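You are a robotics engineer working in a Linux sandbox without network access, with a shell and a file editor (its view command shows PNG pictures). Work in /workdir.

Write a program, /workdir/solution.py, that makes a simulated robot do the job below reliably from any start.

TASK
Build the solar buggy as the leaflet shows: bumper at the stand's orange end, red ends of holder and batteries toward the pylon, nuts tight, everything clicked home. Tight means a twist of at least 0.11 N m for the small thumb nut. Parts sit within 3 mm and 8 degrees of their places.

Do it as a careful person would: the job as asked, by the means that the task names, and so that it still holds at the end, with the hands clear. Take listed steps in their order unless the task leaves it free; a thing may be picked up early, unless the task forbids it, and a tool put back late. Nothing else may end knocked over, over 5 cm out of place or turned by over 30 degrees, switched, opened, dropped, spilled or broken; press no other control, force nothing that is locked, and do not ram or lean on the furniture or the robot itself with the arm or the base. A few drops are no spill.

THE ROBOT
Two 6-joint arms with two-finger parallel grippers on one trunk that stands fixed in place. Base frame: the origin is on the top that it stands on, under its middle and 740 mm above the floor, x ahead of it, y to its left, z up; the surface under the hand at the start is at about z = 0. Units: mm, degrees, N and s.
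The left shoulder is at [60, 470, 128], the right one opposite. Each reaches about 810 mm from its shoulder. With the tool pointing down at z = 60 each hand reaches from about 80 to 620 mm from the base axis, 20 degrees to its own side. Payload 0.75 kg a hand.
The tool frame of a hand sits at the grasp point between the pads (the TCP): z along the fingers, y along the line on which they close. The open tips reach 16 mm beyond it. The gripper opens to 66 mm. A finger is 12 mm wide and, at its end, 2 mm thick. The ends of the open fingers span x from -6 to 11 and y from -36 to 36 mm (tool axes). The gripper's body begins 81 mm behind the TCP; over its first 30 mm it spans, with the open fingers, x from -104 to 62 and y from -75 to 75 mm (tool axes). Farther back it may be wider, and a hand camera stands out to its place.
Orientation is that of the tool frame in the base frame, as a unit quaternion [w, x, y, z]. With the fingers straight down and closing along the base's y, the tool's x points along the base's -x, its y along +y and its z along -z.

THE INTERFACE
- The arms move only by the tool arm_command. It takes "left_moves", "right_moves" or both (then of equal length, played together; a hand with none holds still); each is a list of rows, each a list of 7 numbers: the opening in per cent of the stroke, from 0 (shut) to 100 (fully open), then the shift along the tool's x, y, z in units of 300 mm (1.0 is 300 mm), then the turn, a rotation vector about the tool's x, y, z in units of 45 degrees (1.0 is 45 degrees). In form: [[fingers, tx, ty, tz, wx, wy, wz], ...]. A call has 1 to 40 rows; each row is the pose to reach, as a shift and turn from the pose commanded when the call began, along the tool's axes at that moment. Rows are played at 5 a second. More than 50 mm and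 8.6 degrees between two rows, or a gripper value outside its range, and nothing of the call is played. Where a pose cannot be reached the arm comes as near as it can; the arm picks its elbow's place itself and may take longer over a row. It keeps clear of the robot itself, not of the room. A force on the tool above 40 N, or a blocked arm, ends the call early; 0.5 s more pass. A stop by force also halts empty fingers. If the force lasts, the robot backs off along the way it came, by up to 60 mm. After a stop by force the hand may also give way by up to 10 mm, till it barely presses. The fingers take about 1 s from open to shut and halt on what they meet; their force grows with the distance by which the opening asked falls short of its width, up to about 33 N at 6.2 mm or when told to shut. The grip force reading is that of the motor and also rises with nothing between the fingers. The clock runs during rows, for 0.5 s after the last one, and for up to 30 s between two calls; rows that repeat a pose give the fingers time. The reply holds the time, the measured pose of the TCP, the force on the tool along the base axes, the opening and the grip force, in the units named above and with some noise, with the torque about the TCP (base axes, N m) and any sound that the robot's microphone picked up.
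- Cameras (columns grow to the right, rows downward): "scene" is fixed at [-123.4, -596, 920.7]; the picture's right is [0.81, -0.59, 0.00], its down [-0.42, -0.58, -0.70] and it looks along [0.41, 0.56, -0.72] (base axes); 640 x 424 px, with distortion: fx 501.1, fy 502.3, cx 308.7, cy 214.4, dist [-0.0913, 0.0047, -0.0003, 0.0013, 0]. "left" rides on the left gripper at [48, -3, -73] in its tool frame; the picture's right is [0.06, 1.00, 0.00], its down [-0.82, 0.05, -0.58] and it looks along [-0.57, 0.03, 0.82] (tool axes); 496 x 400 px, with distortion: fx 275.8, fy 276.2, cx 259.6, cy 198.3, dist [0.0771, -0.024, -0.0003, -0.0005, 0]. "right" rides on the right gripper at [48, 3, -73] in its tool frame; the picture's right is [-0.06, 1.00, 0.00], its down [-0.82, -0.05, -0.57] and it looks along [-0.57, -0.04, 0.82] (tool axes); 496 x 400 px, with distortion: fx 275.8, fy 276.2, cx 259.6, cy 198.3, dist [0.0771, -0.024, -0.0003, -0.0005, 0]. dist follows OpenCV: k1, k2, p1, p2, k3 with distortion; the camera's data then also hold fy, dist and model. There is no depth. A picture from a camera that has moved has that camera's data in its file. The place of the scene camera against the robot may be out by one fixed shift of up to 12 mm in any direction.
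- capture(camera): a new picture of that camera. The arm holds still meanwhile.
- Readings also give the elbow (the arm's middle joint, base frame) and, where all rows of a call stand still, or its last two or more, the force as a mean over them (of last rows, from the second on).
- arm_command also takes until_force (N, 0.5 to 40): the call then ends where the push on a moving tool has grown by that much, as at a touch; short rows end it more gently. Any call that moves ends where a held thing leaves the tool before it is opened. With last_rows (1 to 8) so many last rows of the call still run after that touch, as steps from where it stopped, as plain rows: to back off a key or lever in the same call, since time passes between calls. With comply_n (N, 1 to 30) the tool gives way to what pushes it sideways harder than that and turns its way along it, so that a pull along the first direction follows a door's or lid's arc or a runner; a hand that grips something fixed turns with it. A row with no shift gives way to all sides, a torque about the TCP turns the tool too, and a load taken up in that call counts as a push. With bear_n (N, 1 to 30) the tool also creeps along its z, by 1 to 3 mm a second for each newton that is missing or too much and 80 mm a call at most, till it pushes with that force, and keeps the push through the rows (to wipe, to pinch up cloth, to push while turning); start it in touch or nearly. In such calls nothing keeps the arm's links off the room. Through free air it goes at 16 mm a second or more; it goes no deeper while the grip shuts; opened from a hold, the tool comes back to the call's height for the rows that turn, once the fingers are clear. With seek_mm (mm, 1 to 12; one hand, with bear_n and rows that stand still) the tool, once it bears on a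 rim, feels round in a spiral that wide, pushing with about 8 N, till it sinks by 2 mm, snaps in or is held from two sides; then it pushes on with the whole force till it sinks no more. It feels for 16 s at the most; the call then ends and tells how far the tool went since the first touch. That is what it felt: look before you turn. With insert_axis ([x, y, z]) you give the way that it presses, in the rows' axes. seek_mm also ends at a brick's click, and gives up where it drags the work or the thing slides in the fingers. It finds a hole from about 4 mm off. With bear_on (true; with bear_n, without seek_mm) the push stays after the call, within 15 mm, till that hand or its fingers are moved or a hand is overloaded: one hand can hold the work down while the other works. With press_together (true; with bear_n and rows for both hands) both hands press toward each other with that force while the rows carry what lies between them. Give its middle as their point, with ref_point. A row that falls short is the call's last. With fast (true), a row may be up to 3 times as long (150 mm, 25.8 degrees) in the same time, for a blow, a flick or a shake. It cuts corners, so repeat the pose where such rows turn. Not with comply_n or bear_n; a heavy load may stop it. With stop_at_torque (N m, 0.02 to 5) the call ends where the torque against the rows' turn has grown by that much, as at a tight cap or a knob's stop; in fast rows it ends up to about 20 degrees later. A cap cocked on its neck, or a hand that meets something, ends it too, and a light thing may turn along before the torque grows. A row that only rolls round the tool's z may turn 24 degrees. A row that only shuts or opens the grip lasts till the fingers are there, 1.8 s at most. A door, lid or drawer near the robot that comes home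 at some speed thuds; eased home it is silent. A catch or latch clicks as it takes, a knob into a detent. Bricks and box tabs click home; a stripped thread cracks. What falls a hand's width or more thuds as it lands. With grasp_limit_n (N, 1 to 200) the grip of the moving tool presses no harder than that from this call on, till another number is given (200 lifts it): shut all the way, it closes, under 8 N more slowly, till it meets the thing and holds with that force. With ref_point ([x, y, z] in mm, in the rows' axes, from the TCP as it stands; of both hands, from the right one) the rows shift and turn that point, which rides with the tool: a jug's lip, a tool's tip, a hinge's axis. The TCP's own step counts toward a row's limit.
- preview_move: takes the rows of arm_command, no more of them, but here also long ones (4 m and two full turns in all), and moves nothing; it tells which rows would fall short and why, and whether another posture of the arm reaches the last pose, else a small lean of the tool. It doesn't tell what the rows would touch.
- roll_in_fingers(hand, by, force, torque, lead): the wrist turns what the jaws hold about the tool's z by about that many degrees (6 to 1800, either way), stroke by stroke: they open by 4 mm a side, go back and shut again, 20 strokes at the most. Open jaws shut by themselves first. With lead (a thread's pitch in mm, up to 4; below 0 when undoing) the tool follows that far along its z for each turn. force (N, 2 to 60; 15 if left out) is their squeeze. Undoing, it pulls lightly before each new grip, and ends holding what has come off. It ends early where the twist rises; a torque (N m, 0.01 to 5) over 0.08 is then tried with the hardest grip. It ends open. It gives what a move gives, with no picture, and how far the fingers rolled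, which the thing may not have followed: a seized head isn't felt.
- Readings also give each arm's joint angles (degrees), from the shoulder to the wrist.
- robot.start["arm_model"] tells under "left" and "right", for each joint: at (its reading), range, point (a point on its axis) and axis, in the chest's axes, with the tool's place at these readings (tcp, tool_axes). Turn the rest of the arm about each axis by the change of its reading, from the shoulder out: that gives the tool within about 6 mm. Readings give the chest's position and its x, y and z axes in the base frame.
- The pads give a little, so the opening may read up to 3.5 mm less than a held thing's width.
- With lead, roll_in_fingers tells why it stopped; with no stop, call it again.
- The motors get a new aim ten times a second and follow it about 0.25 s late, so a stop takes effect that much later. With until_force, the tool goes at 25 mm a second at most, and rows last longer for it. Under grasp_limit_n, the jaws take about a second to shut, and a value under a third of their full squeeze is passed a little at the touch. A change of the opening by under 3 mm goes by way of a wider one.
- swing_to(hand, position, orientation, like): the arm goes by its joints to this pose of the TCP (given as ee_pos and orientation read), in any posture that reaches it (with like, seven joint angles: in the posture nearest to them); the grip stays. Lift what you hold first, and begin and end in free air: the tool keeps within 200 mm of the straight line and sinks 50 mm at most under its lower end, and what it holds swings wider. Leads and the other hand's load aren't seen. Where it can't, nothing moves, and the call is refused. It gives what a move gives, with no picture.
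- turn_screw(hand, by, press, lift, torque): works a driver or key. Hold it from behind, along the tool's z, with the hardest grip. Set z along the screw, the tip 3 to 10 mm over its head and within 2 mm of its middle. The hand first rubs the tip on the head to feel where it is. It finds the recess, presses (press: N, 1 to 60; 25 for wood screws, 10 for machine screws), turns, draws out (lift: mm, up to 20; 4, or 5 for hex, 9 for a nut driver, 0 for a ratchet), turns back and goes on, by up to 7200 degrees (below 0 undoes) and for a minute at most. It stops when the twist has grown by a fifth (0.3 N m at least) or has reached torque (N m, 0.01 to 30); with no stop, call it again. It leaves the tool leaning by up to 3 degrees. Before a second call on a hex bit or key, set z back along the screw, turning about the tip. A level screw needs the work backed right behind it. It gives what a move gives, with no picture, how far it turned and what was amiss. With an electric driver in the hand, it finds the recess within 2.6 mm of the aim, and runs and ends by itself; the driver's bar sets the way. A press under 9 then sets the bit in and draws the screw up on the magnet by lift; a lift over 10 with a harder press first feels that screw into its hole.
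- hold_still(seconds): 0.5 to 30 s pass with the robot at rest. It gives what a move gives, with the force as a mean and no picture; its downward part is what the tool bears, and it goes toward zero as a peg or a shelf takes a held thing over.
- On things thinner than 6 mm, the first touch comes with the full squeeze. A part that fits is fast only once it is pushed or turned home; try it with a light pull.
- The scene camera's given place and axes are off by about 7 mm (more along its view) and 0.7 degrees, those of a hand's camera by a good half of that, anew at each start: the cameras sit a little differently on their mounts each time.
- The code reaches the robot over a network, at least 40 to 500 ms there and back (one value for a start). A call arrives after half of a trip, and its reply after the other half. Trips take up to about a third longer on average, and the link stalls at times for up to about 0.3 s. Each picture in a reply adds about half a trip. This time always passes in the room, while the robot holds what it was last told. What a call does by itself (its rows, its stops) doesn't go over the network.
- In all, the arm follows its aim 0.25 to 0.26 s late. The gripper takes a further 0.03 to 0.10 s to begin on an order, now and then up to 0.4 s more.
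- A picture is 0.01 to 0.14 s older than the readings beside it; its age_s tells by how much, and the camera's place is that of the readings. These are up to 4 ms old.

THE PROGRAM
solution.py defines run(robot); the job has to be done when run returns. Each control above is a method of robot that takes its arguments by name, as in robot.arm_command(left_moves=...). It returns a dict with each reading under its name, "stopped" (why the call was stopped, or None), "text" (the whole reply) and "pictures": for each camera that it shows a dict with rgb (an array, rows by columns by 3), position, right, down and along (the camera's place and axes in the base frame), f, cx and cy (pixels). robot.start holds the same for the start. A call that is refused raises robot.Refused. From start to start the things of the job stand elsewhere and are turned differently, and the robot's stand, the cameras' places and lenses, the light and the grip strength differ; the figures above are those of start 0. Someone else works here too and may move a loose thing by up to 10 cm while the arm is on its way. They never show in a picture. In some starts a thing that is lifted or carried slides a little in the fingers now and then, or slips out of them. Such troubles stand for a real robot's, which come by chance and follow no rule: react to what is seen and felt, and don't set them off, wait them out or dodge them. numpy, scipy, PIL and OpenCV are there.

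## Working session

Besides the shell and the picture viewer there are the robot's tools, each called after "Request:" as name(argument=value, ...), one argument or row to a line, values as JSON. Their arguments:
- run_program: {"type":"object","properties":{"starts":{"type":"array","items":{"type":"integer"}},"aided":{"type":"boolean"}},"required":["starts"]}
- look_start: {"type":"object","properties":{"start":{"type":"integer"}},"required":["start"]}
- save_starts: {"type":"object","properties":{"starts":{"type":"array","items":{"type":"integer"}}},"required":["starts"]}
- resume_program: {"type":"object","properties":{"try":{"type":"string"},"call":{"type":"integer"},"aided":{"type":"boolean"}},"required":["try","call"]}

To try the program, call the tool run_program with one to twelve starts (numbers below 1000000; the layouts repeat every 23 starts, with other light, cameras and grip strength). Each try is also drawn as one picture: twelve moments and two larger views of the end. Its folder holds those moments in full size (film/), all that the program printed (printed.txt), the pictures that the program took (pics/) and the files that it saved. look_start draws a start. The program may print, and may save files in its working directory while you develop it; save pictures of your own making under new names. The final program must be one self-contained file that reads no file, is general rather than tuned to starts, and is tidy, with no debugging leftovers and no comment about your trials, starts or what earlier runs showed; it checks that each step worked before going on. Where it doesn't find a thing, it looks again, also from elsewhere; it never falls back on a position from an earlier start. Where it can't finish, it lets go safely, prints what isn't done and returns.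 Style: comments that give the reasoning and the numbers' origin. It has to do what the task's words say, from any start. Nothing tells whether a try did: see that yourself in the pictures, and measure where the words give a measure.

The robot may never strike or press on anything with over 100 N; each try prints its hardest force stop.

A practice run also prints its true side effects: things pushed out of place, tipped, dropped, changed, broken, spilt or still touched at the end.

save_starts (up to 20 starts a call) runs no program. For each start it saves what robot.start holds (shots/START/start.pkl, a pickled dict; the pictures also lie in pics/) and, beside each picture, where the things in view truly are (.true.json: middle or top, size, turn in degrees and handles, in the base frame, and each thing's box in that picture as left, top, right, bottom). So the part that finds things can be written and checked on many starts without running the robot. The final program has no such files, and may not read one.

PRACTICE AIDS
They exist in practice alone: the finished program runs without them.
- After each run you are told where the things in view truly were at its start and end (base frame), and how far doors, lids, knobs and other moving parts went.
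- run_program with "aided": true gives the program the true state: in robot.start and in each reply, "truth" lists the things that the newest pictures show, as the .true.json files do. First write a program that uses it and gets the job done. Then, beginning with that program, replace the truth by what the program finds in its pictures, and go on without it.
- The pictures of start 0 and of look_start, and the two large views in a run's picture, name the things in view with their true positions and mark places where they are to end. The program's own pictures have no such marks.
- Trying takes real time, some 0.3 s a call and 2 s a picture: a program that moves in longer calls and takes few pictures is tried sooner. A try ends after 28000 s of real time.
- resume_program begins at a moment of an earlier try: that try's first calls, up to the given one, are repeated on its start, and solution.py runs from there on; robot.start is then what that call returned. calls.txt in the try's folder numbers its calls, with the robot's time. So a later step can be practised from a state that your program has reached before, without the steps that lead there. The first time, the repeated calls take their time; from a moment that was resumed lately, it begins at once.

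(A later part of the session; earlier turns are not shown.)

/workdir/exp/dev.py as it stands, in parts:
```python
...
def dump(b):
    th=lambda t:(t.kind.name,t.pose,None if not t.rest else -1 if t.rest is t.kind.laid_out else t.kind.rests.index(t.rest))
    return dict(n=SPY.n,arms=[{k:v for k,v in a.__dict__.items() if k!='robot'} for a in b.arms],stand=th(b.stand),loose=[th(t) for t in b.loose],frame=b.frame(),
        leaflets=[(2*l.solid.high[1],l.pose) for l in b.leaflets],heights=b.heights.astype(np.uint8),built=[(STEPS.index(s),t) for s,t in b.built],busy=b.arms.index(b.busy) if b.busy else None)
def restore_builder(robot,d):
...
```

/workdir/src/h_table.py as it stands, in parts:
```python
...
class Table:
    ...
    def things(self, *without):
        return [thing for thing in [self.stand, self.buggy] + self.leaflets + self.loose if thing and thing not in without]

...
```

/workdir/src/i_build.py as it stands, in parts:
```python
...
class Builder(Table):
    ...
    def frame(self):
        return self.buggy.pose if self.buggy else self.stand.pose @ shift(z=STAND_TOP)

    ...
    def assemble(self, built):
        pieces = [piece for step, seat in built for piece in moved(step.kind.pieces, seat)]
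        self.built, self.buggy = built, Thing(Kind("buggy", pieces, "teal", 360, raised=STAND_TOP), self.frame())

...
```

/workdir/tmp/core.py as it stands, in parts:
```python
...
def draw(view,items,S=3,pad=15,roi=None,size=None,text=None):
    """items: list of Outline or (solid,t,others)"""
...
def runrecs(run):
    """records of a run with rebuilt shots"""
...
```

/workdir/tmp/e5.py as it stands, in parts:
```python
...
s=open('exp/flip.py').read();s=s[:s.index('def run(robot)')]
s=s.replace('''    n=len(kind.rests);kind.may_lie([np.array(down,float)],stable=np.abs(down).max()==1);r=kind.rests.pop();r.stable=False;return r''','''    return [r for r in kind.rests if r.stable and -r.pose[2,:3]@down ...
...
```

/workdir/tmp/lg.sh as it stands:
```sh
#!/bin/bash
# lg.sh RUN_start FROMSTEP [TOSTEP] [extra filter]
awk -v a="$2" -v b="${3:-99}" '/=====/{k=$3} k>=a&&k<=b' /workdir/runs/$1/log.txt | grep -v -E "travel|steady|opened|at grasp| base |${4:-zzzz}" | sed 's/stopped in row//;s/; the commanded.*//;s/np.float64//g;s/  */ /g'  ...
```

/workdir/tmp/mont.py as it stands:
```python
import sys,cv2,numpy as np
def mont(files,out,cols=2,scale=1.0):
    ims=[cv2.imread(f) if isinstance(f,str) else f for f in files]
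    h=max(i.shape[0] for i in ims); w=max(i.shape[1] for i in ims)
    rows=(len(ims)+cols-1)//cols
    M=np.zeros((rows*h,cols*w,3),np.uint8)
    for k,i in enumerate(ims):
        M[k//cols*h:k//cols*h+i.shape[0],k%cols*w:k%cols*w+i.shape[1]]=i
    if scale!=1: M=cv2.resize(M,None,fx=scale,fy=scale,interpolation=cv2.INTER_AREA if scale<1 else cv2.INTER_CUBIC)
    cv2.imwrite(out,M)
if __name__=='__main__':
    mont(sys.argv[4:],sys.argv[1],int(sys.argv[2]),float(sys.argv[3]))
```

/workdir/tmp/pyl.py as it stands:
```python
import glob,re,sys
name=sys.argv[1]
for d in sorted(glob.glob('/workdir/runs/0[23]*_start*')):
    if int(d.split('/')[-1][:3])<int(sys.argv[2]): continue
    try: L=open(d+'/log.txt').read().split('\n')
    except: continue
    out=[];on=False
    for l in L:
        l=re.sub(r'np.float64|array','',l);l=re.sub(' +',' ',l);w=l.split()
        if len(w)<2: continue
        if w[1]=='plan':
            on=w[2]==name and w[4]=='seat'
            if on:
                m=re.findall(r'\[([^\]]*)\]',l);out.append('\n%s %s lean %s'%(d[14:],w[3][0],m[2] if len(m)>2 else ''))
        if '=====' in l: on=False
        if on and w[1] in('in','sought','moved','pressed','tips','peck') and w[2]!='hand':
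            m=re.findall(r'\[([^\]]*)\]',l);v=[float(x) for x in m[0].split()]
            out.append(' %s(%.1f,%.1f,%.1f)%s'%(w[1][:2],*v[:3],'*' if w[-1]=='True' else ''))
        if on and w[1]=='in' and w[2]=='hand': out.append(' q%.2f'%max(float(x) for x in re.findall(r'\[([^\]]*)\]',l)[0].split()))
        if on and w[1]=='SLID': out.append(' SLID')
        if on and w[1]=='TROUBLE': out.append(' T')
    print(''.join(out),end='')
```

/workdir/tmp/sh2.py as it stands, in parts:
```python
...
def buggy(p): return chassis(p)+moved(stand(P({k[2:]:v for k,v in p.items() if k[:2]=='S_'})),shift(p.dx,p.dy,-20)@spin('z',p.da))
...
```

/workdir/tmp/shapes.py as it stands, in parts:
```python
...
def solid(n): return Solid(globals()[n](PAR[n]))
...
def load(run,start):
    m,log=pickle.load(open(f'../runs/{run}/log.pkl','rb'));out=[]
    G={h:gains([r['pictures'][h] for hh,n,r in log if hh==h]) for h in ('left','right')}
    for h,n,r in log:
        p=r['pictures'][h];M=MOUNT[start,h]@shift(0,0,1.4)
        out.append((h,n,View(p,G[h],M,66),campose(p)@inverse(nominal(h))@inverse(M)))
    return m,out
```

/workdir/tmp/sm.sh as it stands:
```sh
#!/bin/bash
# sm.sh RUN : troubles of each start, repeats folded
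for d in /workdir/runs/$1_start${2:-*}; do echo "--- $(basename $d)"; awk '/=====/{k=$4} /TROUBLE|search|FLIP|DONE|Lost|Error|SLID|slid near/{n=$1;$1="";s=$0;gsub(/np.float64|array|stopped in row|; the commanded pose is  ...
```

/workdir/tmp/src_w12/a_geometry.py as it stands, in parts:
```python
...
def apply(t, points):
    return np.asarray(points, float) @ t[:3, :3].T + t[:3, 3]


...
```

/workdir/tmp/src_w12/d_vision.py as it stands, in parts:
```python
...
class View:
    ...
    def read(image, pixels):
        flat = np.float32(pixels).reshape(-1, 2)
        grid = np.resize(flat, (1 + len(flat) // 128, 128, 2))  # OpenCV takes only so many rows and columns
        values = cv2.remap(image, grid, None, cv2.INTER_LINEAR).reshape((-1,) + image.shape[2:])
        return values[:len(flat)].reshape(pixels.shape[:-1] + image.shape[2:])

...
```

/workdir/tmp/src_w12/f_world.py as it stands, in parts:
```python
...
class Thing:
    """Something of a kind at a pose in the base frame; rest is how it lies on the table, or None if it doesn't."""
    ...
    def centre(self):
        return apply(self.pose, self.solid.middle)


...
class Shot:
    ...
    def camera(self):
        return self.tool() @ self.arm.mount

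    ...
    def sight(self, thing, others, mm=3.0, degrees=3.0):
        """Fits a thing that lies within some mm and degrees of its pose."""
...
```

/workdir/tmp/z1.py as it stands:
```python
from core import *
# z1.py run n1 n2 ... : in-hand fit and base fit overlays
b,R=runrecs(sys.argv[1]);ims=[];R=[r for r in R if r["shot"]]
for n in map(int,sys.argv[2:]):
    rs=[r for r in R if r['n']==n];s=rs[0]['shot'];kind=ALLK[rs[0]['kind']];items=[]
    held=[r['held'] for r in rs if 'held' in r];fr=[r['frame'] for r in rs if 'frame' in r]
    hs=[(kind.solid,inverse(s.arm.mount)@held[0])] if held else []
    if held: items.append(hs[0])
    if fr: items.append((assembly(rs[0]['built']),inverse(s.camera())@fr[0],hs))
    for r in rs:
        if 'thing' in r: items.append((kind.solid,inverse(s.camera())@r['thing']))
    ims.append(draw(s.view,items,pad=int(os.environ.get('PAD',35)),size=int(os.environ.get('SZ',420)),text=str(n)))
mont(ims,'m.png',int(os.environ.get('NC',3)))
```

View /workdir/runs/037_start79/film.png

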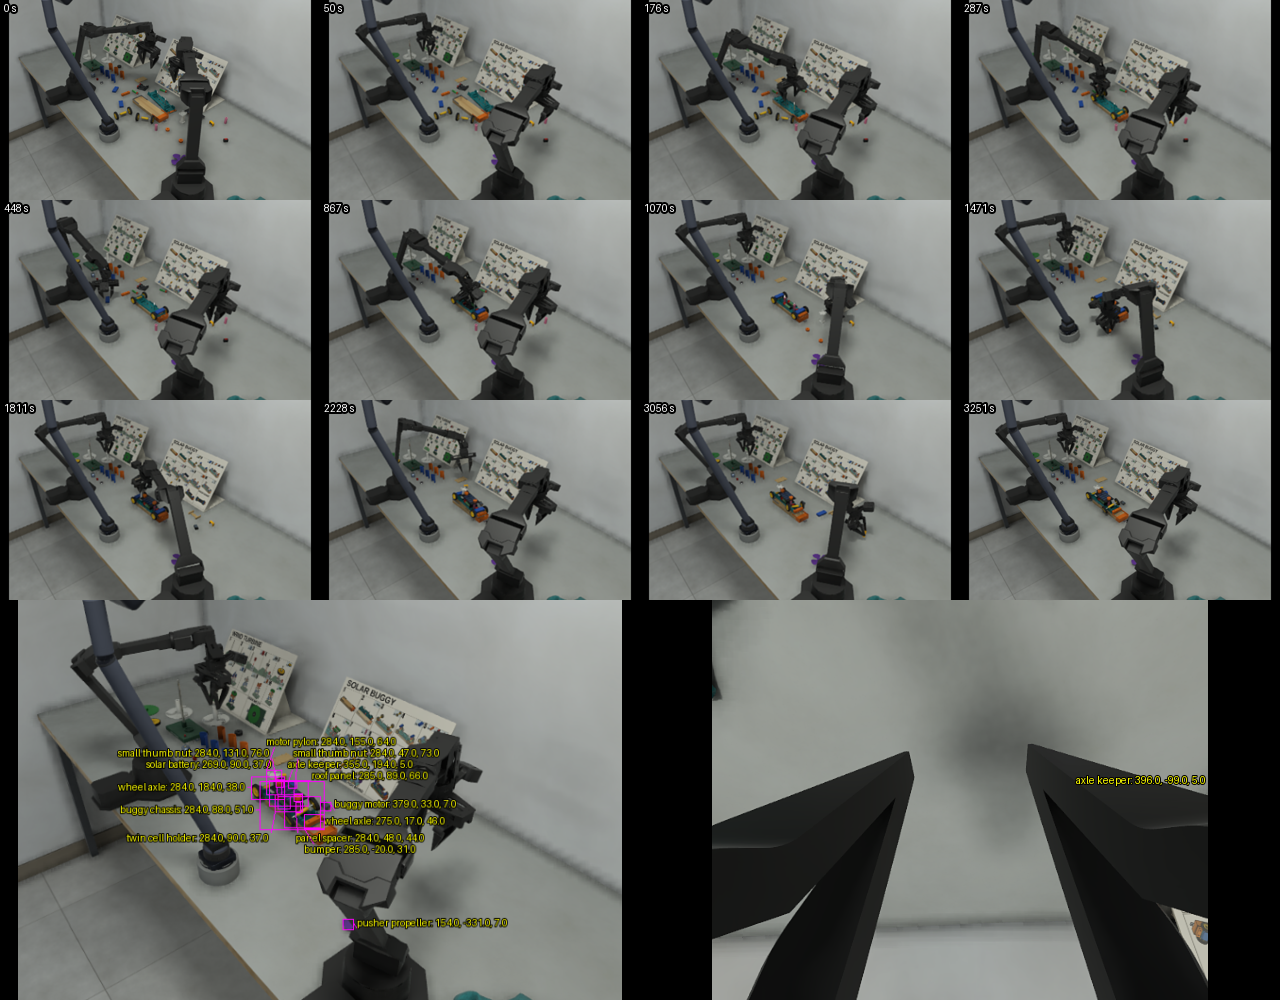

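```bash
cd /workdir; awk '/^#82[89] |^#83[0-5] /{p=1} /^#836 /{p=0} p' runs/037_start79/raw.txt | grep -E "^#|right_ee_pos|right_force|right_joint|right_elbow|topped|heard" | cut -c1-170; cd tmp; PAD=400 SZ=496 NC=2 python3 z1.py 037_start79 820 827 833 850
```

```text
#828 arm_command {} [('right_moves', 10, [0.0, 0.011, 0.001, 0.034, -0.002, 0.003, -0.005])]
right_ee_pos: [287.4, 102.9, 107.6]
right_force: [1.1, 1.0, -1.2]
right_joint angles: [66.5, 46.4, 0.0, 42.5, 5.9, 74.4, -24.6]
right_elbow: [163.1, -233.1, 292.1]
#829 arm_command {'bear_n': 14, 'seek_mm': 3, 'insert_axis': [0.3451369265884319, 0.0013676529685956325, 0.9385513577554494]} [('right_moves', 12, [0.0, 0.0, 0.0, 0.0, 0.
right_ee_pos: [286.1, 103.0, 99.5]
right_force: [0.0, 3.3, 5.2]
right_joint angles: [66.0, 43.2, 0.0, 50.7, 8.3, 66.4, -29.1]
right_elbow: [160.7, -243.0, 306.1]
#830 arm_command {} [('right_moves', 2, [0.0, -0.028, 0.006, -0.037, 0.008, -0.035, -0.006])]
right_ee_pos: [286.1, 102.8, 99.5]
right_force: [1.4, 3.0, 2.2]
right_joint angles: [66.0, 43.0, 0.0, 51.1, 8.3, 66.1, -28.5]
right_elbow: [160.9, -243.0, 306.9]
#831 arm_command {} [('right_moves', 3, [48.182, 0.0, 0.0, 0.0, 0.0, 0.0, 0.0])]
right_ee_pos: [288.0, 102.8, 100.8]
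right_force: [2.7, 5.6, 2.0]
right_joint angles: [65.8, 43.0, 0.0, 51.0, 8.3, 66.0, -28.5]
right_elbow: [161.0, -244.1, 307.0]
#832 arm_command {} [('right_moves', 10, [48.182, 0.006, -0.006, -0.212, 0.008, -0.01, 0.007])]
right_ee_pos: [283.3, 81.9, 140.9]
right_force: [4.2, 16.6, 0.2]
right_joint angles: [65.4, 37.5, 0.0, 52.8, 8.3, 70.7, -28.3]
right_elbow: [156.1, -261.1, 330.1]
#834 arm_command {} [('right_moves', 19, [59.091, 1.179, -0.471, -0.178, 0.885, 0.093, 2.171])]
right_ee_pos: [312.4, 45.2, 176.3]
right_force: [-4.4, -8.6, -2.4]
right_joint angles: [62.5, 27.9, 0.0, 63.5, 4.4, 64.8, -5.1]
right_elbow: [148.9, -299.0, 364.9]
stopped in row 6 (right hand): the force on the tool passed its limit at 40 N (the readings are from after the stop); the commanded pose is now the measured one
#835 arm_command {} [('right_moves', 9, [59.091, -0.025, -0.006, -0.215, 0.007, -0.063, 0.002])]
right_ee_pos: [309.3, 30.2, 215.6]
right_force: [0.0, 1.0, -3.2]
right_joint angles: [62.0, 24.4, 0.0, 61.6, 4.6, 70.0, -5.6]
right_elbow: [144.0, -313.0, 377.0]
heard: thud
```

View /workdir/tmp/m.png

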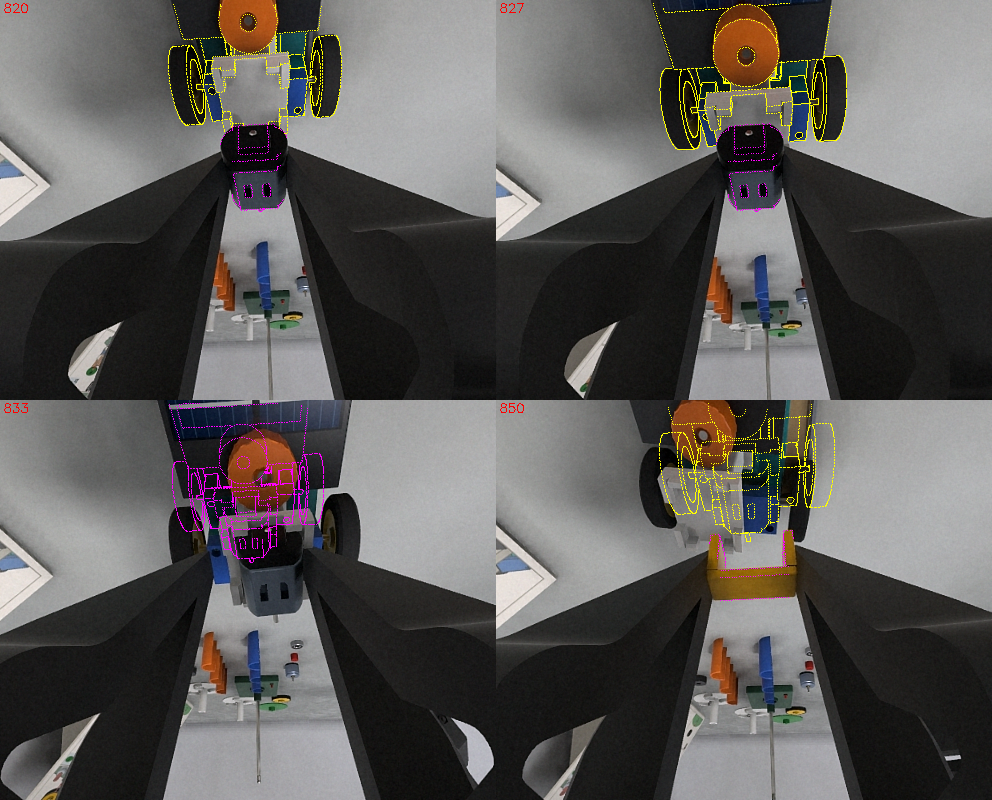

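```bash
cd /workdir/tmp; cat > z2.py <<'E'
from core import *
# z2.py run x0 y0 x1 y1 n... : plain crops
b,R=runrecs(sys.argv[1]);R=[r for r in R if r["shot"]];roi=list(map(int,sys.argv[2:6]))
mont([draw([r for r in R if r['n']==n][0]['shot'].view,[],roi=roi,size=int(os.environ.get('SZ',500)),text=str(n)) for n in map(int,sys.argv[6:])],'m.png',int(os.environ.get('NC',2)))
E
python3 z2.py 037_start79 160 50 370 240 827 833; python3 pyl.py motor 30
```

```text
030_start10 r lean 20. 20. q0.62 in(-0.5,0.5,0.9)
030_start14 l lean 20. 20. q0.73 in(-0.7,-1.1,0.3)
030_start25 r lean 10. 10. T
030_start25 r lean 10. 10. T
030_start25 r lean 10. 10. q0.61 in(-1.2,0.6,1.9) mo(-1.4,0.5,2.0) ti(1.6,-1.3,2.8) ti(0.8,-1.2,3.3)
030_start25 l lean 0. 0. q0.67 in(-0.9,-0.6,1.3) mo(-0.8,-0.7,1.1)
030_start28 r lean 20. 20. q0.68 T
030_start28 l lean 0. 0. q0.72 in(-1.0,-0.7,2.3) mo(-0.8,-0.8,1.9) ti(2.8,-1.8,2.0) ti(0.5,-1.7,2.7)
030_start28 l lean 0. 0. q0.65 in(-1.0,-0.4,2.2) mo(-0.8,-0.8,0.3)
030_start35 r lean 10. 10. q0.66 in(-0.8,0.4,2.6) mo(-0.7,0.8,2.6) ti(-1.5,-1.9,-0.5)
030_start42 l lean 0. 0. q0.76 in(-0.7,-0.4,4.1) mo(-0.7,-0.5,4.2) in(-0.2,0.0,4.3) so(1.9,-0.3,1.6) mo(2.1,-0.2,1.3) ti(0.2,-0.6,0.2)
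034_start46 r lean 10. 10. q0.68 in(-1.2,0.2,1.1) mo(-1.2,0.2,1.0)
034_start49 r lean 0. 0. q0.65 in(-0.7,0.1,1.8) mo(-0.6,0.3,1.7) ti(-1.1,-0.6,0.6)
034_start55 r lean 10. 10. q0.59 in(-0.2,-0.2,1.1) mo(-0.5,-0.6,1.0)
034_start58 r lean 10. 10. q0.64 SLID in(-0.4,-0.1,4.3) so(-0.6,-0.7,-0.8)
034_start61 r lean 0. 0. q0.71 in(-0.9,-0.3,2.8) mo(-0.8,-0.2,2.5) ti(-0.5,-0.8,-0.6)
036_start47 r lean 10. 10. q0.62 in(-0.5,-0.3,1.1) mo(-0.5,-0.3,1.0)
036_start48 r lean 10. 10. q0.63 in(-0.4,0.4,2.0) mo(-0.3,0.6,1.2)
036_start52 r lean 0. 0. q0.73 in(-0.3,0.4,3.6) mo(-0.4,0.7,1.8) ti(-0.1,0.1,-0.7)
036_start54 r lean 0. 0. q0.68 in(-0.3,0.8,2.2) mo(-0.4,0.8,1.3) ti(-0.6,0.1,-0.1)
036_start62 r lean 0. 0. q0.71 in(-1.2,0.2,1.0)
036_start63 r lean 0. 0. q0.67 SLID in(0.4,0.7,4.1) mo(0.6,0.5,0.4)
036_start64 r lean 0. 0. q0.67 SLID SLID in(0.4,0.6,-0.1)
036_start65 l lean 0. 0. q0.60 in(-0.4,-0.6,1.8) mo(-0.6,-0.8,1.0)
037_start69 r lean 10. 10. q0.66 in(-0.9,0.8,5.3) so(-2.1,0.5,-0.6)
037_start70 r lean 10. 10. q0.69 in(-0.3,0.4,6.0) so(-1.0,-1.3,-1.1)
037_start71 r lean 10. 10. q0.68 in(0.4,0.2,2.9) mo(0.0,0.2,1.9) ti(0.0,-0.3,0.1)
037_start72 r lean 0. 0. q0.71 in(-0.4,-0.3,0.3)
037_start74 r lean 20. 20. q0.69 T
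037_start74 l lean 0. 0. q0.72 in(-0.5,-0.6,2.3) mo(-1.1,-0.6,0.4)
037_start75 r lean 0. 0. q0.74 in(-0.6,0.4,1.9) mo(-0.6,0.6,1.7) ti(-0.7,1.7,-0.5)
037_start76 r lean 30. 30. q0.72 in(-1.2,2.3,5.4) so(2.6,0.9,1.4) mo(2.5,1.2,1.3)
037_start79 r lean 20. 20. q0.66 in(-2.1,0.8,3.9) mo(-2.2,1.2,4.3) in(-0.7,0.6,7.3) so(-1.2,0.8,-0.3)
037_start80 r lean 10. 10. q0.58 in(-0.2,0.0,1.1) mo(-0.5,-0.2,1.1)
```

View /workdir/tmp/m.png

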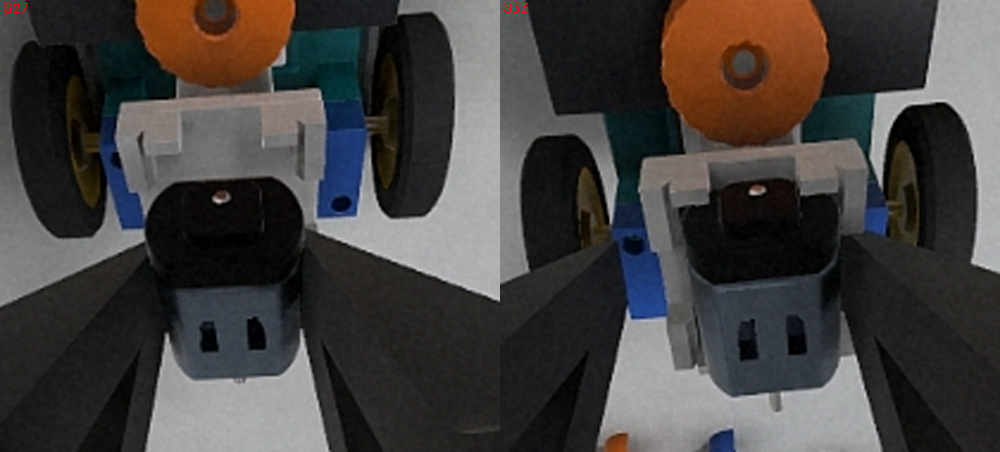

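```bash
cd /workdir; cat > tmp/clk.py <<'E'
import glob,re,sys,collections,numpy as np
S=collections.defaultdict(list);N=collections.Counter();I=collections.defaultdict(list)
for d in sorted(glob.glob('/workdir/runs/03[04-9]*_start*')+glob.glob('/workdir/runs/029_start*')+glob.glob('/workdir/runs/04*_start*')):
    try: L=open(d+'/log.txt').read()
    except: continue
    parts=re.split(r'\n\d+ ===== ',L)[1:]
    for i,p in enumerate(parts):
        name=p.split()[1];done=i<len(parts)-1 or 'DONE' in p;N[name]+=1
        v=lambda l:[float(x) for x in re.findall(r'\[([^\]]*)\]',l)[0].split()]
        for l in p.split('\n'):
            if ' sought ' in l: S[name].append((round(float(np.hypot(*v(l)[:2])),1),round(v(l)[2],1),'snap' in p))
            if re.match(r'\d+ in \[',l): I[name].append(v(l))
        if done and name in('keeper','bumper','switch','holder','battery','pylon','clip','propeller') and 'snap' not in p: print(d[14:],name,[re.sub(' +',' ',l)[:50] for l in p.split('\n') if ' tips ' in l or ' pressed ' in l])
for k in S: print(k,N[k],len(S[k]),' '.join('%g/%g'%s[:2] for s in sorted(S[k])[::-1][:14]))
E
python3 tmp/clk.py; W=150 bash tmp/lg.sh 037_start75 18 18 "candidate" | head -50
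```

```text
030_start28 bumper ['432 pressed [ 0.43 0.63 -0.27] [ 2.1 0.9 20.2] 55.', '440 tips 14.00 [-0.36 0.64 0.88] [-1.9 -3.5 17.6] ', '441 tips 28.00 [-0.53 0.63 0.62] [-0.4 -1.3 36.1] ']
037_start88 keeper ['170 pressed [-5.96 -0.77 2.26] [-3.7 9.5 10.4] 23.', '183 tips [-0.02 1.76 -0.49] [ 3.1 1.8 38.1] False']
bumper 40 8 8.5/10.5 3.9/0.1 1.4/0.4 0.9/0.7 0.6/0.5 0.6/-0.7 0.4/1.2 0.3/0.2
holder 38 33 4.1/14.1 3.9/13.8 3.3/11.7 3/12.1 2.9/11.7 2.2/14.4 1.9/11.7 1.3/2.3 1.3/0.4 1.2/0.8 1.2/0.1 1.1/0 1/0.7 1/0.7
motor 32 7 2.7/1.4 2.2/-0.6 2.1/-1.4 1.9/1.6 1.6/-1.1 1.5/-0.3 1/-0.8
keeper 81 12 6.9/2.6 1.2/0.1 1/1 1/0.6 1/-0.4 0.9/0.3 0.6/0.5 0.6/0.2 0.6/0.2 0.5/0.1 0.3/0.4 0.2/1.1
switch 39 8 1.4/-0.5 0.5/0.7 0.5/0.3 0.4/-0 0.4/-0.1 0.4/-0.2 0.2/-0.1 0.2/-0.2
spacer 73 14 5.5/22.3 3.6/27.7 3.3/-7.3 2.5/24.9 2.3/29.6 2/23.2 1.6/-0.4 1.6/-1 0.9/-1.5 0.7/-0.4 0.7/-1.2 0.7/-1.4 0.5/-4.3 0.3/-1.8
nut 70 11 1.8/3.6 1.8/0.8 1.7/3.6 1.1/3.2 1/4 0.9/4.5 0.9/3.9 0.9/3.1 0.6/4.5 0.5/4.4 0.3/4.7
chassis 42 7 1/-1 0.9/1.2 0.8/-0.9 0.8/-1.8 0.6/-0.4 0.3/-1.2 0.2/-0.5
pylon 35 10 2.9/-0.8 2.8/4.4 2.8/-1.6 1.8/-1 1.5/6.7 0.8/-0.5 0.8/-1.2 0.7/0.1 0.6/-0.1 0.3/-0.4
clip 32 9 2.3/1.3 1.3/0.1 1/0.7 1/0.1 0.7/0.4 0.6/0.8 0.6/0.6 0.4/0.5 0.2/-0.2
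propeller 31 4 13.2/-4.7 11.5/2.5 10.7/2.5 2.6/1.2
battery 74 6 1.8/-0.4 1.3/-1.2 1.1/-1.2 0.7/3.6 0.7/3.3 0.3/-0.4
panel 36 7 2.6/0.3 2.5/2.8 2.3/-0.1 1.8/0.6 1.8/0.5 1.6/-1.5 1.5/-0.1
821 ===== 18 propeller t 1886 real 1881
821 plan propeller right 0.00 13.20 [ 261.38 -453.77] [170. 100.] 33 33 [0. 0.] [ 1.58 -3.24 24.4 ]
823 hover 0.76 0.75 238 [-0.04 0.88 1.21]
825 hover 0.69 0.68 327 [ 0.12 -0.05 0.96]
829 shut 20.00 21 [-0.02 0.07 0.98]
831 in hand [0.71 0.7 0.69 0.56 0.7 ] 167 [-0.78 0.01 -0.03] [ 0.77 0.1 -4.09]
831 carry [48. 43. 43. 43. 43. 43. 45.] 45.38
835 put down [-0.66 -0.62 -0.39]
838 plan propeller left seat 1.95 [169.09 99.78] [284.15 -20.54] 33 33 [ 0. 90.] [ 3.24 1.58 24.4 ]
841 hover 0.74 0.72 238 [0.1 0.71 0.79]
843 hover 0.66 0.65 317 [-0.04 -0.16 1.05]
848 shut 20.00 21 [-0.61 -1.74 0.29]
850 in hand [0.67 0.67 0.67 0.67 0.66] 174 [-0.13 0.1 -0.02] [-0.13 0.08 -1.29]
850 carry [ 45. 51. 57. 61. 70. 93. 115.] 115.43
857 off [-0.56 11.65 0.66] [-0.11 -0.55 0.22]
864 off [ 0.06 10.34 -0.04] [0.23 0.07 0.03]
866 peck [0. 0.] [ 1.86 3.69 -0.59] 14.51 False
871 peck [0. 0.] [ 2.15 3.82 -1.57] 19.11 False
879 ! pop 
879 peck [-0.37 0.34] [1.86 2.65 0.23] 4.00 False
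887 peck [ 0.06 -0.7 ] [0.89 1.14 0.89] 4.30 False
888 press 11 [-2.8 4.3 4.3] False
889 press 14 [-2.3 5.2 3.3] False
890 press 17 [-1.3 13.7 5.3] False
895 peck [0.53 0.69] [ 1.04 0.77 -0.47] 3.80 False
896 press 11 [-2.4 4.3 1.2] False
897 press 14 [-1.9 4. 2.4] False
898 press 17 [-1.6 13.7 5.8] False
905 peck [-0.98 -0.17] [0.4 0.29 0.12] 3.60 False
906 press 11 [-3. 4.2 1.8] False
907 press 14 [-2.1 4.8 4.5] False
908 press 17 [-2.9 6.8 3.6] False
909 ! 11 (left hand): the held thing left the tool
909 TROUBLE 11 (left hand): the held thing left the tool
927 search propeller 0.65 (array([257., -25., 60.]), 99, False)
927 TROUBLE the propeller can't be gripped as it seems to lie [230.33 12.87 155.5 ]
943 search propeller 0.64 (array([257., -25., 61.]), 99, False)
943 TROUBLE the propeller can't be gripped as it seems to lie [230. 11.15 159.28]
959 search propeller 0.67 (array([257., -25., 60.]), 99, False)
959 TROUBLE the propeller can't be gripped as it seems to lie [228.71 11.45 159.52]
975 search propeller 0.67 (array([256., -25., 60.]), 99, False)
975 TROUBLE the propeller can't be gripped as it seems to lie [228.31 11.17 156.58]
991 search propeller 0.67 (array([257., -25., 60.]), 99, False)
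991 TROUBLE the propeller can't be gripped as it seems to lie [228.75 12.3 159.11]
1007 search propeller 0.66 (array([257., -25., 60.]), 99, False)
1007 TROUBLE the propeller can't be gripped as it seems to lie [229.91 11.45 159.52]
1023 search propeller 0.68 (array([256., -25., 60.]), 99, False)
1023 TROUBLE the propeller can't be gripped as it seems to lie [229.58 10.14 155.48]
1039 search propeller 0.65 (array([257., -25., 61.]), 99, False)
1039 TROUBLE the propeller can't be gripped as it seems to lie [229.56 11.71 159.44]
```

```bash
cd /workdir; for d in runs/03[4-7]_*; do s=$(awk '/=====/{k=$3} k==18' $d/log.txt | grep -E " peck | press |pop| off " | sed 's/\[/ /g;s/\]/ /g' | awk '$2=="peck"{printf " (%.1f,%.1f,%.1f|%d)",$5,$6,$7,$8} $2=="press"{printf " p%d:%d%s",$3,$5,($7=="True"?"*":"")} /pop/{printf " POP"} $2=="off"{o=sprintf("off(%.1f,%.1f)",$3,$5)} END{print " " o}'); [ "$s" != " " ] && echo "${d:5} $(awk '/=====/{k=$3} k==18' $d/log.txt | grep "plan propeller.*seat" | tail -1 | sed 's/\[/ /g;s/\]/ /g'| awk '{printf "%s %d,%d",$4,$9,$10}') $s"; done | cut -c1-220
```

```text
034_start46 left 333,74  (1.6,4.5,-0.4|11) (1.9,4.3,-0.3|15) (1.1,4.5,0.6|14) (0.6,0.9,0.8|3) p11:7 off(0.2,-0.5)
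034_start49 left 337,22  (-0.0,0.8,-0.2|4) p11:6 off(-0.3,-0.3)
034_start55 left 336,75  (-0.0,1.4,0.1|2) p11:3 off(0.6,-0.1)
034_start58 left 336,78  (1.6,4.6,-0.9|13) (-0.0,0.9,0.1|3) p11:7 off(-0.6,0.2)
034_start61 left 333,29  (2.1,4.5,-0.6|14) (0.0,0.8,0.1|4) p11:10 off(-0.2,0.3)
036_start47 left 337,76  (0.3,1.1,0.1|3) p11:10* off(-0.1,0.4)
036_start48 left 287,76  (0.7,3.9,0.7|12) (0.9,3.4,1.0|14) (1.5,1.6,1.3|3) p11:2 p14:11* off(0.0,0.4)
036_start52 left 284,-21  (0.2,1.0,0.1|4) p11:11* off(-0.3,-0.0)
036_start54 left 290,-25  (0.1,1.5,0.2|5) p11:6 p14:9* off(-0.1,0.4)
036_start62 left 292,24  (3.9,5.0,0.2|14) (0.8,2.3,1.0|4) p11:4 p14:14* off(-0.1,0.1)
036_start63 left 333,24  (-0.6,1.1,-0.1|4) p11:3* off(0.5,0.2)
036_start64 left 342,21  (2.4,3.0,0.2|13) (0.3,3.0,-0.3|11) (3.0,3.2,-0.3|6) (-0.2,1.7,-0.3|3) p11:4 p14:10* off(0.2,-0.0)
036_start65 left 344,126  (1.1,0.4,-0.8|2) p11:12* off(0.5,0.3)
037_start69 left 333,74  (0.5,1.6,-0.1|3) p11:4* off(0.1,0.0)
037_start70 left 337,77  (-0.3,1.0,0.3|3) p11:6* off(-0.1,0.6)
037_start71 left 286,76  (1.0,0.9,-1.0|3) p11:5* p14:0 p14:0 p14:0 p14:-3 off(0.1,0.2)
037_start72 left 337,22  (0.6,0.9,-0.1|3) p11:10* off(-0.2,0.1)
037_start74 left 337,123  (-0.1,1.2,0.3|4) p11:5* off(0.2,0.2)
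037_start75 left 284,-20  (1.9,3.7,-0.6|14) (2.1,3.8,-1.6|19) POP (1.9,2.6,0.2|4) (0.9,1.1,0.9|4) p11:4 p14:5 p17:13 (1.0,0.8,-0.5|3) p11:4 p14:4 p17:13 (0.4,0.3,0.1|3) p11:4 p14:4 p17:6 off(0.1,-0.0)
037_start76 left 334,128  (-0.8,0.2,0.8|1) p11:9* off(-0.4,0.3)
037_start80 left 338,73  (4.7,5.4,-2.3|12) (0.6,1.5,0.0|4) p11:9* off(-0.0,0.2)awk: fatal: cannot open file `runs/035_start8/log.txt' for reading: No such file or directory
```

```bash
cd /workdir/tmp; export OMP_NUM_THREADS=1 OPENBLAS_NUM_THREADS=1; cat > v1.py <<'E'
from core import *
import collections
out=collections.defaultdict(list)
for d in sorted(glob.glob('/workdir/runs/03[467]_start*'))[int(sys.argv[1])::2]:
    run=d.split('/')[-1]
    try: b,R=runrecs(run)
    except Exception as e: print(run,e);continue
    for k in range(1,20):
        f=d+f'/state_{k}.pkl'
        if not os.path.exists(f): break
        st=pickle.load(open(f,'rb'));rs=[r for r in R if r['n']==st['n'] and 'frame' in r and r['shot']]
        if not rs: continue
        bb=restore_builder(None,st);step,seat=bb.built[-1];shot=rs[-1]['shot'];frame=rs[-1]['frame']
        if k==1: continue
        bb.assemble(bb.built[:-1]);bb.buggy.pose=frame
        part=Thing(step.kind,frame@seat,None);found=shot.sight(part,bb.things(),1,1.5)
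        off=apply(shot.camera()@found.pose,step.kind.solid.middle)-part.centre()
        out[step.kind.name].append((round(found.quality,2),round(found.likeness,2),found.runs,round(float(np.linalg.norm(off)),1),run[1:3]+'_'+run[9:]))
pickle.dump(dict(out),open(f'v1_{sys.argv[1]}.pkl','wb'))
E
python3 v1.py 0 & python3 v1.py 1; wait; python3 - <<'E'
import pickle,numpy as np
A=[pickle.load(open(f'/workdir/tmp/v1_{k}.pkl','rb')) for k in (0,1)]
for k in A[0]:
    v=sorted(A[0][k]+A[1][k]);print(k,len(v),'median q',v[len(v)//2][0],'runs',min(x[2] for x in v),np.median([x[2] for x in v]),'maxoff',sorted(x[3] for x in v)[-3:],[tuple(map(lambda z:float(z) if not isinstance(z,str) else z,x)) for x in v[:3]])
E
```

```text
axle 54 median q 0.71 runs 102 115.0 maxoff [1.2, 1.3, 2.5] [(0.61, 0.57, 121.0, 0.7, '36_62'), (0.62, 0.56, 160.0, 0.1, '37_75'), (0.64, 0.5, 106.0, 0.7, '37_69')]
keeper 52 median q 0.88 runs 66 68.0 maxoff [1.2, 1.3, 1.4] [(0.17, 0.14, 79.0, 1.2, '37_88'), (0.71, 0.7, 74.0, 0.2, '36_47'), (0.76, 0.75, 74.0, 0.1, '37_80')]
bumper 25 median q 0.92 runs 41 60.0 maxoff [0.8, 0.9, 1.0] [(0.79, 0.78, 61.0, 0.6, '36_64'), (0.81, 0.8, 61.0, 0.8, '36_65'), (0.82, 0.81, 89.0, 0.4, '37_88')]
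switch 24 median q 0.61 runs 38 53.0 maxoff [1.0, 1.0, 1.0] [(0.55, 0.42, 53.0, 0.7, '34_61'), (0.56, 0.43, 53.0, 1.0, '34_49'), (0.57, 0.44, 53.0, 1.0, '36_51')]
holder 23 median q 0.67 runs 223 254.0 maxoff [1.1, 1.2, 1.4] [(0.53, 0.36, 237.0, 0.3, '34_55'), (0.55, 0.52, 377.0, 0.2, '36_62'), (0.56, 0.39, 223.0, 0.7, '36_47')]
battery 48 median q 0.84 runs 69 82.0 maxoff [1.1, 1.3, 1.4] [(0.71, 0.65, 77.0, 0.9, '37_70'), (0.74, 0.68, 94.0, 1.4, '34_55'), (0.74, 0.7, 72.0, 0.3, '34_49')]
spacer 46 median q 0.77 runs 19 43.0 maxoff [1.2, 1.3, 1.4] [(0.53, 0.48, 23.0, 1.3, '34_46'), (0.6, 0.49, 44.0, 1.2, '37_71'), (0.6, 0.51, 24.0, 0.9, '36_47')]
panel 23 median q 0.76 runs 265 307.0 maxoff [0.3, 0.4, 1.0] [(0.61, 0.56, 310.0, 0.1, '36_51'), (0.62, 0.33, 451.0, 1.0, '36_47'), (0.62, 0.35, 319.0, 0.4, '37_80')]
nut 46 median q 0.93 runs 37 38.5 maxoff [0.7, 0.7, 0.7] [(0.83, 0.64, 37.0, 0.6, '34_55'), (0.89, 0.83, 38.0, 0.6, '37_70'), (0.89, 0.87, 37.0, 0.6, '36_48')]
pylon 22 median q 0.73 runs 78 114.0 maxoff [1.3, 1.5, 1.5] [(0.56, 0.27, 113.0, 1.3, '36_47'), (0.62, 0.47, 153.0, 0.5, '36_52'), (0.64, 0.31, 106.0, 1.5, '34_55')]
motor 22 median q 0.63 runs 107 130.5 maxoff [0.9, 1.1, 1.6] [(0.32, 0.09, 124.0, 0.3, '37_79'), (0.56, 0.44, 136.0, 1.6, '37_69'), (0.59, 0.48, 128.0, 0.3, '36_54')]
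clip 21 median q 0.87 runs 26 51.0 maxoff [1.0, 1.1, 1.2] [(0.83, 0.78, 51.0, 0.4, '37_69'), (0.83, 0.8, 35.0, 0.8, '34_58'), (0.83, 0.81, 53.0, 0.4, '36_62')]
propeller 19 median q 0.7 runs 151 186.0 maxoff [0.8, 0.9, 1.0] [(0.65, 0.64, 169.0, 0.8, '36_48'), (0.66, 0.65, 151.0, 0.8, '34_55'), (0.67, 0.65, 191.0, 0.4, '36_64')]
```

```bash
cd /workdir; grep -h "press 28" runs/03[4-7]*/log.txt | awk '{print $NF}' | sort | uniq -c; grep -h -B1 "press 28.*True" runs/0[23]*/log.txt | cut -c1-80 | head; awk '/=====/{k=$3} k==15' runs/037_start69/log.txt | grep -E "hover|tips|!|TROUBLE" | sed 's/  */ /g' | cut -c1-110; for n in 74 72; do W=150 bash tmp/sm.sh 037 $n; done
```

```text
      6 False
773 hover 0.73 0.47 101 [-0.8 0.32 0.74]
775 hover 0.61 0.33 102 [ 0.18 -0.41 0.58]
791 ! snap 
800 hover 0.89 0.86 47 [ 0.08 -1.24 1.98]
805 tips [-0.7 0.72 -1.51] [ 2. 2.6 39.7] False
812 hover 0.93 0.92 38 [-0.37 -0.13 1.23]
821 ! stopped in row 6 (left hand): the force on the tool passed its limit at 40 N (the readings are from afte
824 hover 0.82 0.72 63 [-0.54 -0.2 0.67]
833 ! stopped in row 7 (right hand): the force on the tool passed its limit at 40 N (the readings are from aft
837 hover 0.71 0.57 42 [-0.25 -0.88 0.56]
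843 tips [-0.17 1.05 -0.34] [-0.6 -0.5 35.9] False
850 hover 0.78 0.42 72 [-0.1 0.2 1.4]
855 tips [-1.06 -1.75 -0.08] [ 1.8 -1.8 36.6] False
--- 037_start74
272 switch  slid near the seat
810 pylon  TROUBLE a pose is beyond the right arm's reach [ 282.65 -170.13 81.68]
822 pylon  TROUBLE the pylon isn't where it was [190.19 81.42 120.58]
839 pylon  search pylon 0.81 (([180., 112., 13.]), 88, True)
911 motor  TROUBLE a pose is beyond the right arm's reach [ 386.7 -271.92 37.13]
1012 propeller  TROUBLE 7 (left hand): the held thing left the tool [195.43 163.39 67.37]
1029 propeller  search propeller 0.84 (([197., 208., 6.]), 0, True)
1041 propeller  TROUBLE 8 (left hand): the held thing left the tool [247.47 222.68 51.61]
1058 propeller  search propeller 0.84 (([172., 209., 6.]), 0, True)
1090 propeller  DONE t 2466 real 2291 MB 326
--- 037_start72
262 holder  SLID [0.66] 372 [-0.28 -0.04 0.47] [ 0.1 -2.34 -0.09]
328 battery  TROUBLE the battery isn't where it was [187.78 54.98 72.95]
346 battery  search battery 0.86 (([150., 129., 7.]), 0, True)
391 spacer  SLID [0.78] 35 [-0.27 -0.05 1.92] [-0.09 0.99 0.04]
911 propeller  TROUBLE 6 (left hand): the held thing left the tool [339.26 60.4 90.46]
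928 propeller  search propeller 0.71 (([349., 31., 69.]), 118, False)
962 propeller  search propeller 0.85 (([351., 201., 6.]), 0, True)
975 propeller  TROUBLE 9 (left hand): the held thing left the tool [344.74 149.05 47.95]
1024 propeller  DONE t 2215 real 2122 MB 326
```

```bash
cd /workdir; W=150 bash tmp/lg.sh 037_start74 15 18 "candidate|hover" | grep -v -E " (off|in|moved|press|pressed) " ; W=150 bash tmp/lg.sh 037_start72 18 18 "candidate|hover"; grep -c "left the tool" runs/03[467]*/log.txt | grep -v ":0" | tr '\n' ' '; for d in runs/03[0467]*; do awk '/=====/{k=$4} /TROUBLE.*left the/{print k}' $d/log.txt 2>/dev/null; done | sort | uniq -c
```

```text
797 ===== 15 pylon t 1808 real 1779
797 plan pylon right seat 7.19 [ 284.34 -172.85] [336.62 106.31] 40 40 [20. 20.] [ 3.38 0. 60.77]
808 shut 25.50 28 [-0.04 0.78 0.65]
810 TROUBLE a pose is beyond the right arm's reach [ 282.65 -170.13 81.68]
811 carry [95. 82. 82. 82. 82. 82. 82.] 82.00
816 put down [ 2. 0.11 -2.27]
819 plan pylon left seat 0.87 [189.79 81.34] [336.62 106.31] 40 40 [0. 0.] [ 3.6 0. 62. ]
822 TROUBLE the pylon isn't where it was [190.19 81.42 120.58]
839 search pylon 0.81 (array([180., 112., 13.]), 88, True)
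839 plan pylon left 87.92 30.64 [211.11 123.38] [223.48 120. ] 43.60 43.60 [2. 2.] [ 0. 4. 58.4]
847 shut 31.00 31.60 [ 1.03 -0.09 1.34]
849 carry [37. 37. 37. 37. 37. 37. 39.] 38.70
853 put down [-0.62 -1.3 -0.29]
856 plan pylon left 0.00 29.50 [224.14 118.75] [190. 80.] 43.60 43.60 [48. 40.] [ 0. 5.33 62.75]
865 shut 30.70 31.60 [0.11 0.02 0.35]
867 carry [41. 46. 60. 69. 77. 83. 84.] 84.36
871 put down [ 0.73 1.3 -0.48]
874 plan pylon left seat 0.87 [190.44 78.51] [336.62 106.31] 40 40 [0. 0.] [-3.6 0. 62. ]
884 shut 24.90 28 [ 0.43 -0.17 1. ]
886 carry [ 82. 81. 81. 81. 81. 124. 150.] 118.01
896 ! snap 
900 ===== 16 motor t 2034 real 1952
900 plan motor right seat 14.35 [ 391.6 -264.19] [337.27 106.16] 31.80 31.80 [20. 20.] [ 7.83 0. 18.48]
909 shut 18.30 19.80 [-0.52 -1.72 0.61]
911 TROUBLE a pose is beyond the right arm's reach [ 386.7 -271.92 37.13]
912 carry [49. 38. 38. 38. 38. 38. 40.] 39.72
916 put down [ 1.51 0.52 -0.15]
919 plan motor left seat 5.07 [189.76 81.5 ] [337.27 106.16] 31.80 31.80 [0. 0.] [ 3.6 0. 20.5]
929 shut 18.30 19.80 [ 0.25 -0.78 1.19]
931 carry [ 40. 39. 39. 39. 42. 91. 135.] 135.22
944 ===== 17 clip t 2128 real 2017
944 plan clip right seat 15.47 [403.71 43.92] [336.99 106.08] 35 39 [30. 30.] [-8.12 0. 19.86]
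954 shut 26.40 27 [ 0.33 0.9 -0.06]
956 carry [ 44. 67. 87. 103. 119. 131. 136.] 136.00
972 ! snap 9 (right hand): it sank and bears again, or is held from two sides
972 sought [-0.5 0.88 0.15] [-4. -7. -1.9] 26.40 True
976 ===== 18 propeller t 2202 real 2076
976 plan propeller right 0.00 11.63 [ 504.04 -265.61] [170. 100.] 33 33 [0. 0.] [-3.24 -1.58 24.4 ]
985 shut 19.70 21 [1.11 1.82 0.96]
987 carry [44. 44. 44. 44. 44. 44. 46.] 45.65
994 put down [-0.34 -0.44 -0.69]
997 plan propeller left seat 1.23 [169.49 100.09] [337.4 123.98] 33 33 [ 0. 90.] [ 1.58 -3.24 24.4 ]
1009 shut 19.70 21 [-0.78 -0.98 1.52]
1011 carry [ 44. 56. 74. 58. 58. 82. 114.] 113.63
1012 ! 7 (left hand): the held thing left the tool
1012 TROUBLE 7 (left hand): the held thing left the tool
1029 search propeller 0.84 (array([197., 208., 6.]), 0, True)
1029 plan propeller left seat 1.32 [197.41 208.44] [337.4 123.98] 33 33 [ 0. 90.] [-3.24 -1.58 24.4 ]
1038 shut 19.70 21 [-0.26 -0.41 1.04]
1040 carry [ 46. 51. 57. 61. 61. 84. 114.] 113.87
1041 ! 8 (left hand): the held thing left the tool
1041 TROUBLE 8 (left hand): the held thing left the tool
1058 search propeller 0.84 (array([172., 209., 6.]), 0, True)
1058 plan propeller left seat 1.35 [171.74 209.02] [337.4 123.98] 33 33 [ 0. 90.] [ 3.24 1.58 24.4 ]
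1066 shut 19.70 21 [-1.21 -0.87 1.26]
1068 carry [ 46. 49. 54. 57. 59. 80. 113.] 113.40
1085 peck [0. 0.] [-0.07 1.22 0.27] 4.01 False
1086 ! snap 
1090 DONE t 2466 real 2291 MB 326
872 ===== 18 propeller t 1880 real 1844
872 plan propeller right 0.00 11.51 [ 437.83 -355.67] [170. 100.] 33 33 [0. 0.] [ 3.24 1.58 24.4 ]
882 shut 19.80 21 [-0.09 -0.73 0.94]
884 in hand [0.69 0.69 0.7 0.68 0.66] 163 [0.21 0.04 0.04] [ 0.36 0.12 -3.6 ]
884 carry [47. 44. 44. 44. 44. 44. 46.] 45.50
889 put down [-1.01 -1.34 -0.32]
892 plan propeller left seat 1.14 [168.29 100.07] [337.01 22.57] 33 33 [ 0. 90.] [-1.58 3.24 24.4 ]
902 shut 19.80 21 [-0.36 -0.02 0.87]
904 in hand [0.7 0.71 0.71 0.69 0.46] 162 [-1.47 0.01 -0.09] [ 1.02 -0.18 -1.97]
904 carry [ 45. 50. 56. 60. 61. 85. 115.] 114.99
909 off [ 0.08 11.51 -0.06] [ 0.09 -0.19 -0.15]
911 ! 6 (left hand): the held thing left the tool
911 TROUBLE 6 (left hand): the held thing left the tool
928 search propeller 0.71 (array([349., 31., 69.]), 118, False)
928 plan propeller left 0.00 23.28 [349.37 24.98] [336.18 198.34] 13 13 [39. 29.] [-26.92 -16.17 4.83]
936 shut 0.90 1 [3.19 0.04 0.5 ]
938 in hand [0.61 0.75 0.77 0.33 0.58] 53 [-1.33 0.61 6.66] [-1.86 3.58 -4.82]
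943 put down [1.48 0.14 0.85]
962 search propeller 0.85 (array([351., 201., 6.]), 0, True)
962 plan propeller left seat 1.14 [350.64 200.79] [337.01 22.57] 33 33 [ 0. 90.] [ 1.58 -3.24 24.4 ]
972 shut 19.80 21 [-1.14 -0.54 0.57]
974 in hand [0.71 0.71 0.71 0.61 0.47] 163 [-2.25 0.05 -0.39] [ 0.81 -0.31 -2.01]
974 carry [ 47. 51. 57. 61. 71. 93. 114.] 114.38
975 ! 9 (left hand): the held thing left the tool
975 TROUBLE 9 (left hand): the held thing left the tool
992 search propeller 0.83 (array([283., 91., 6.]), 0, True)
992 plan propeller left seat 1.14 [283.34 90.59] [337.01 22.57] 33 33 [ 0. 90.] [ 1.58 -3.24 24.4 ]
1005 shut 19.80 21 [ 1.9 -1. 1.16]
1007 in hand [0.7 0.71 0.71 0.69 0.39] 156 [ 1.14 -0.08 0.2 ] [ 0.68 -0.27 -2.66]
1014 off [-0.23 11.53 0.14] [-0.03 0.16 -0.09]
1019 peck [0. 0.] [ 0.57 0.95 -0.14] 3.00 False
1020 ! snap 
1020 press 11 [-2.7 10.4 4.2] True
1024 DONE t 2215 real 2122 MB 326
runs/034_start58/log.txt:2 runs/034_start61/log.txt:1 runs/036_start47/log.txt:4 runs/036_start54/log.txt:1 runs/037_start70/log.txt:1 runs/037_start72/log.txt:4 runs/037_start74/log.txt:5 runs/037_start75/log.txt:2       1 
      1 axle
      2 chassis
     18 propeller
```

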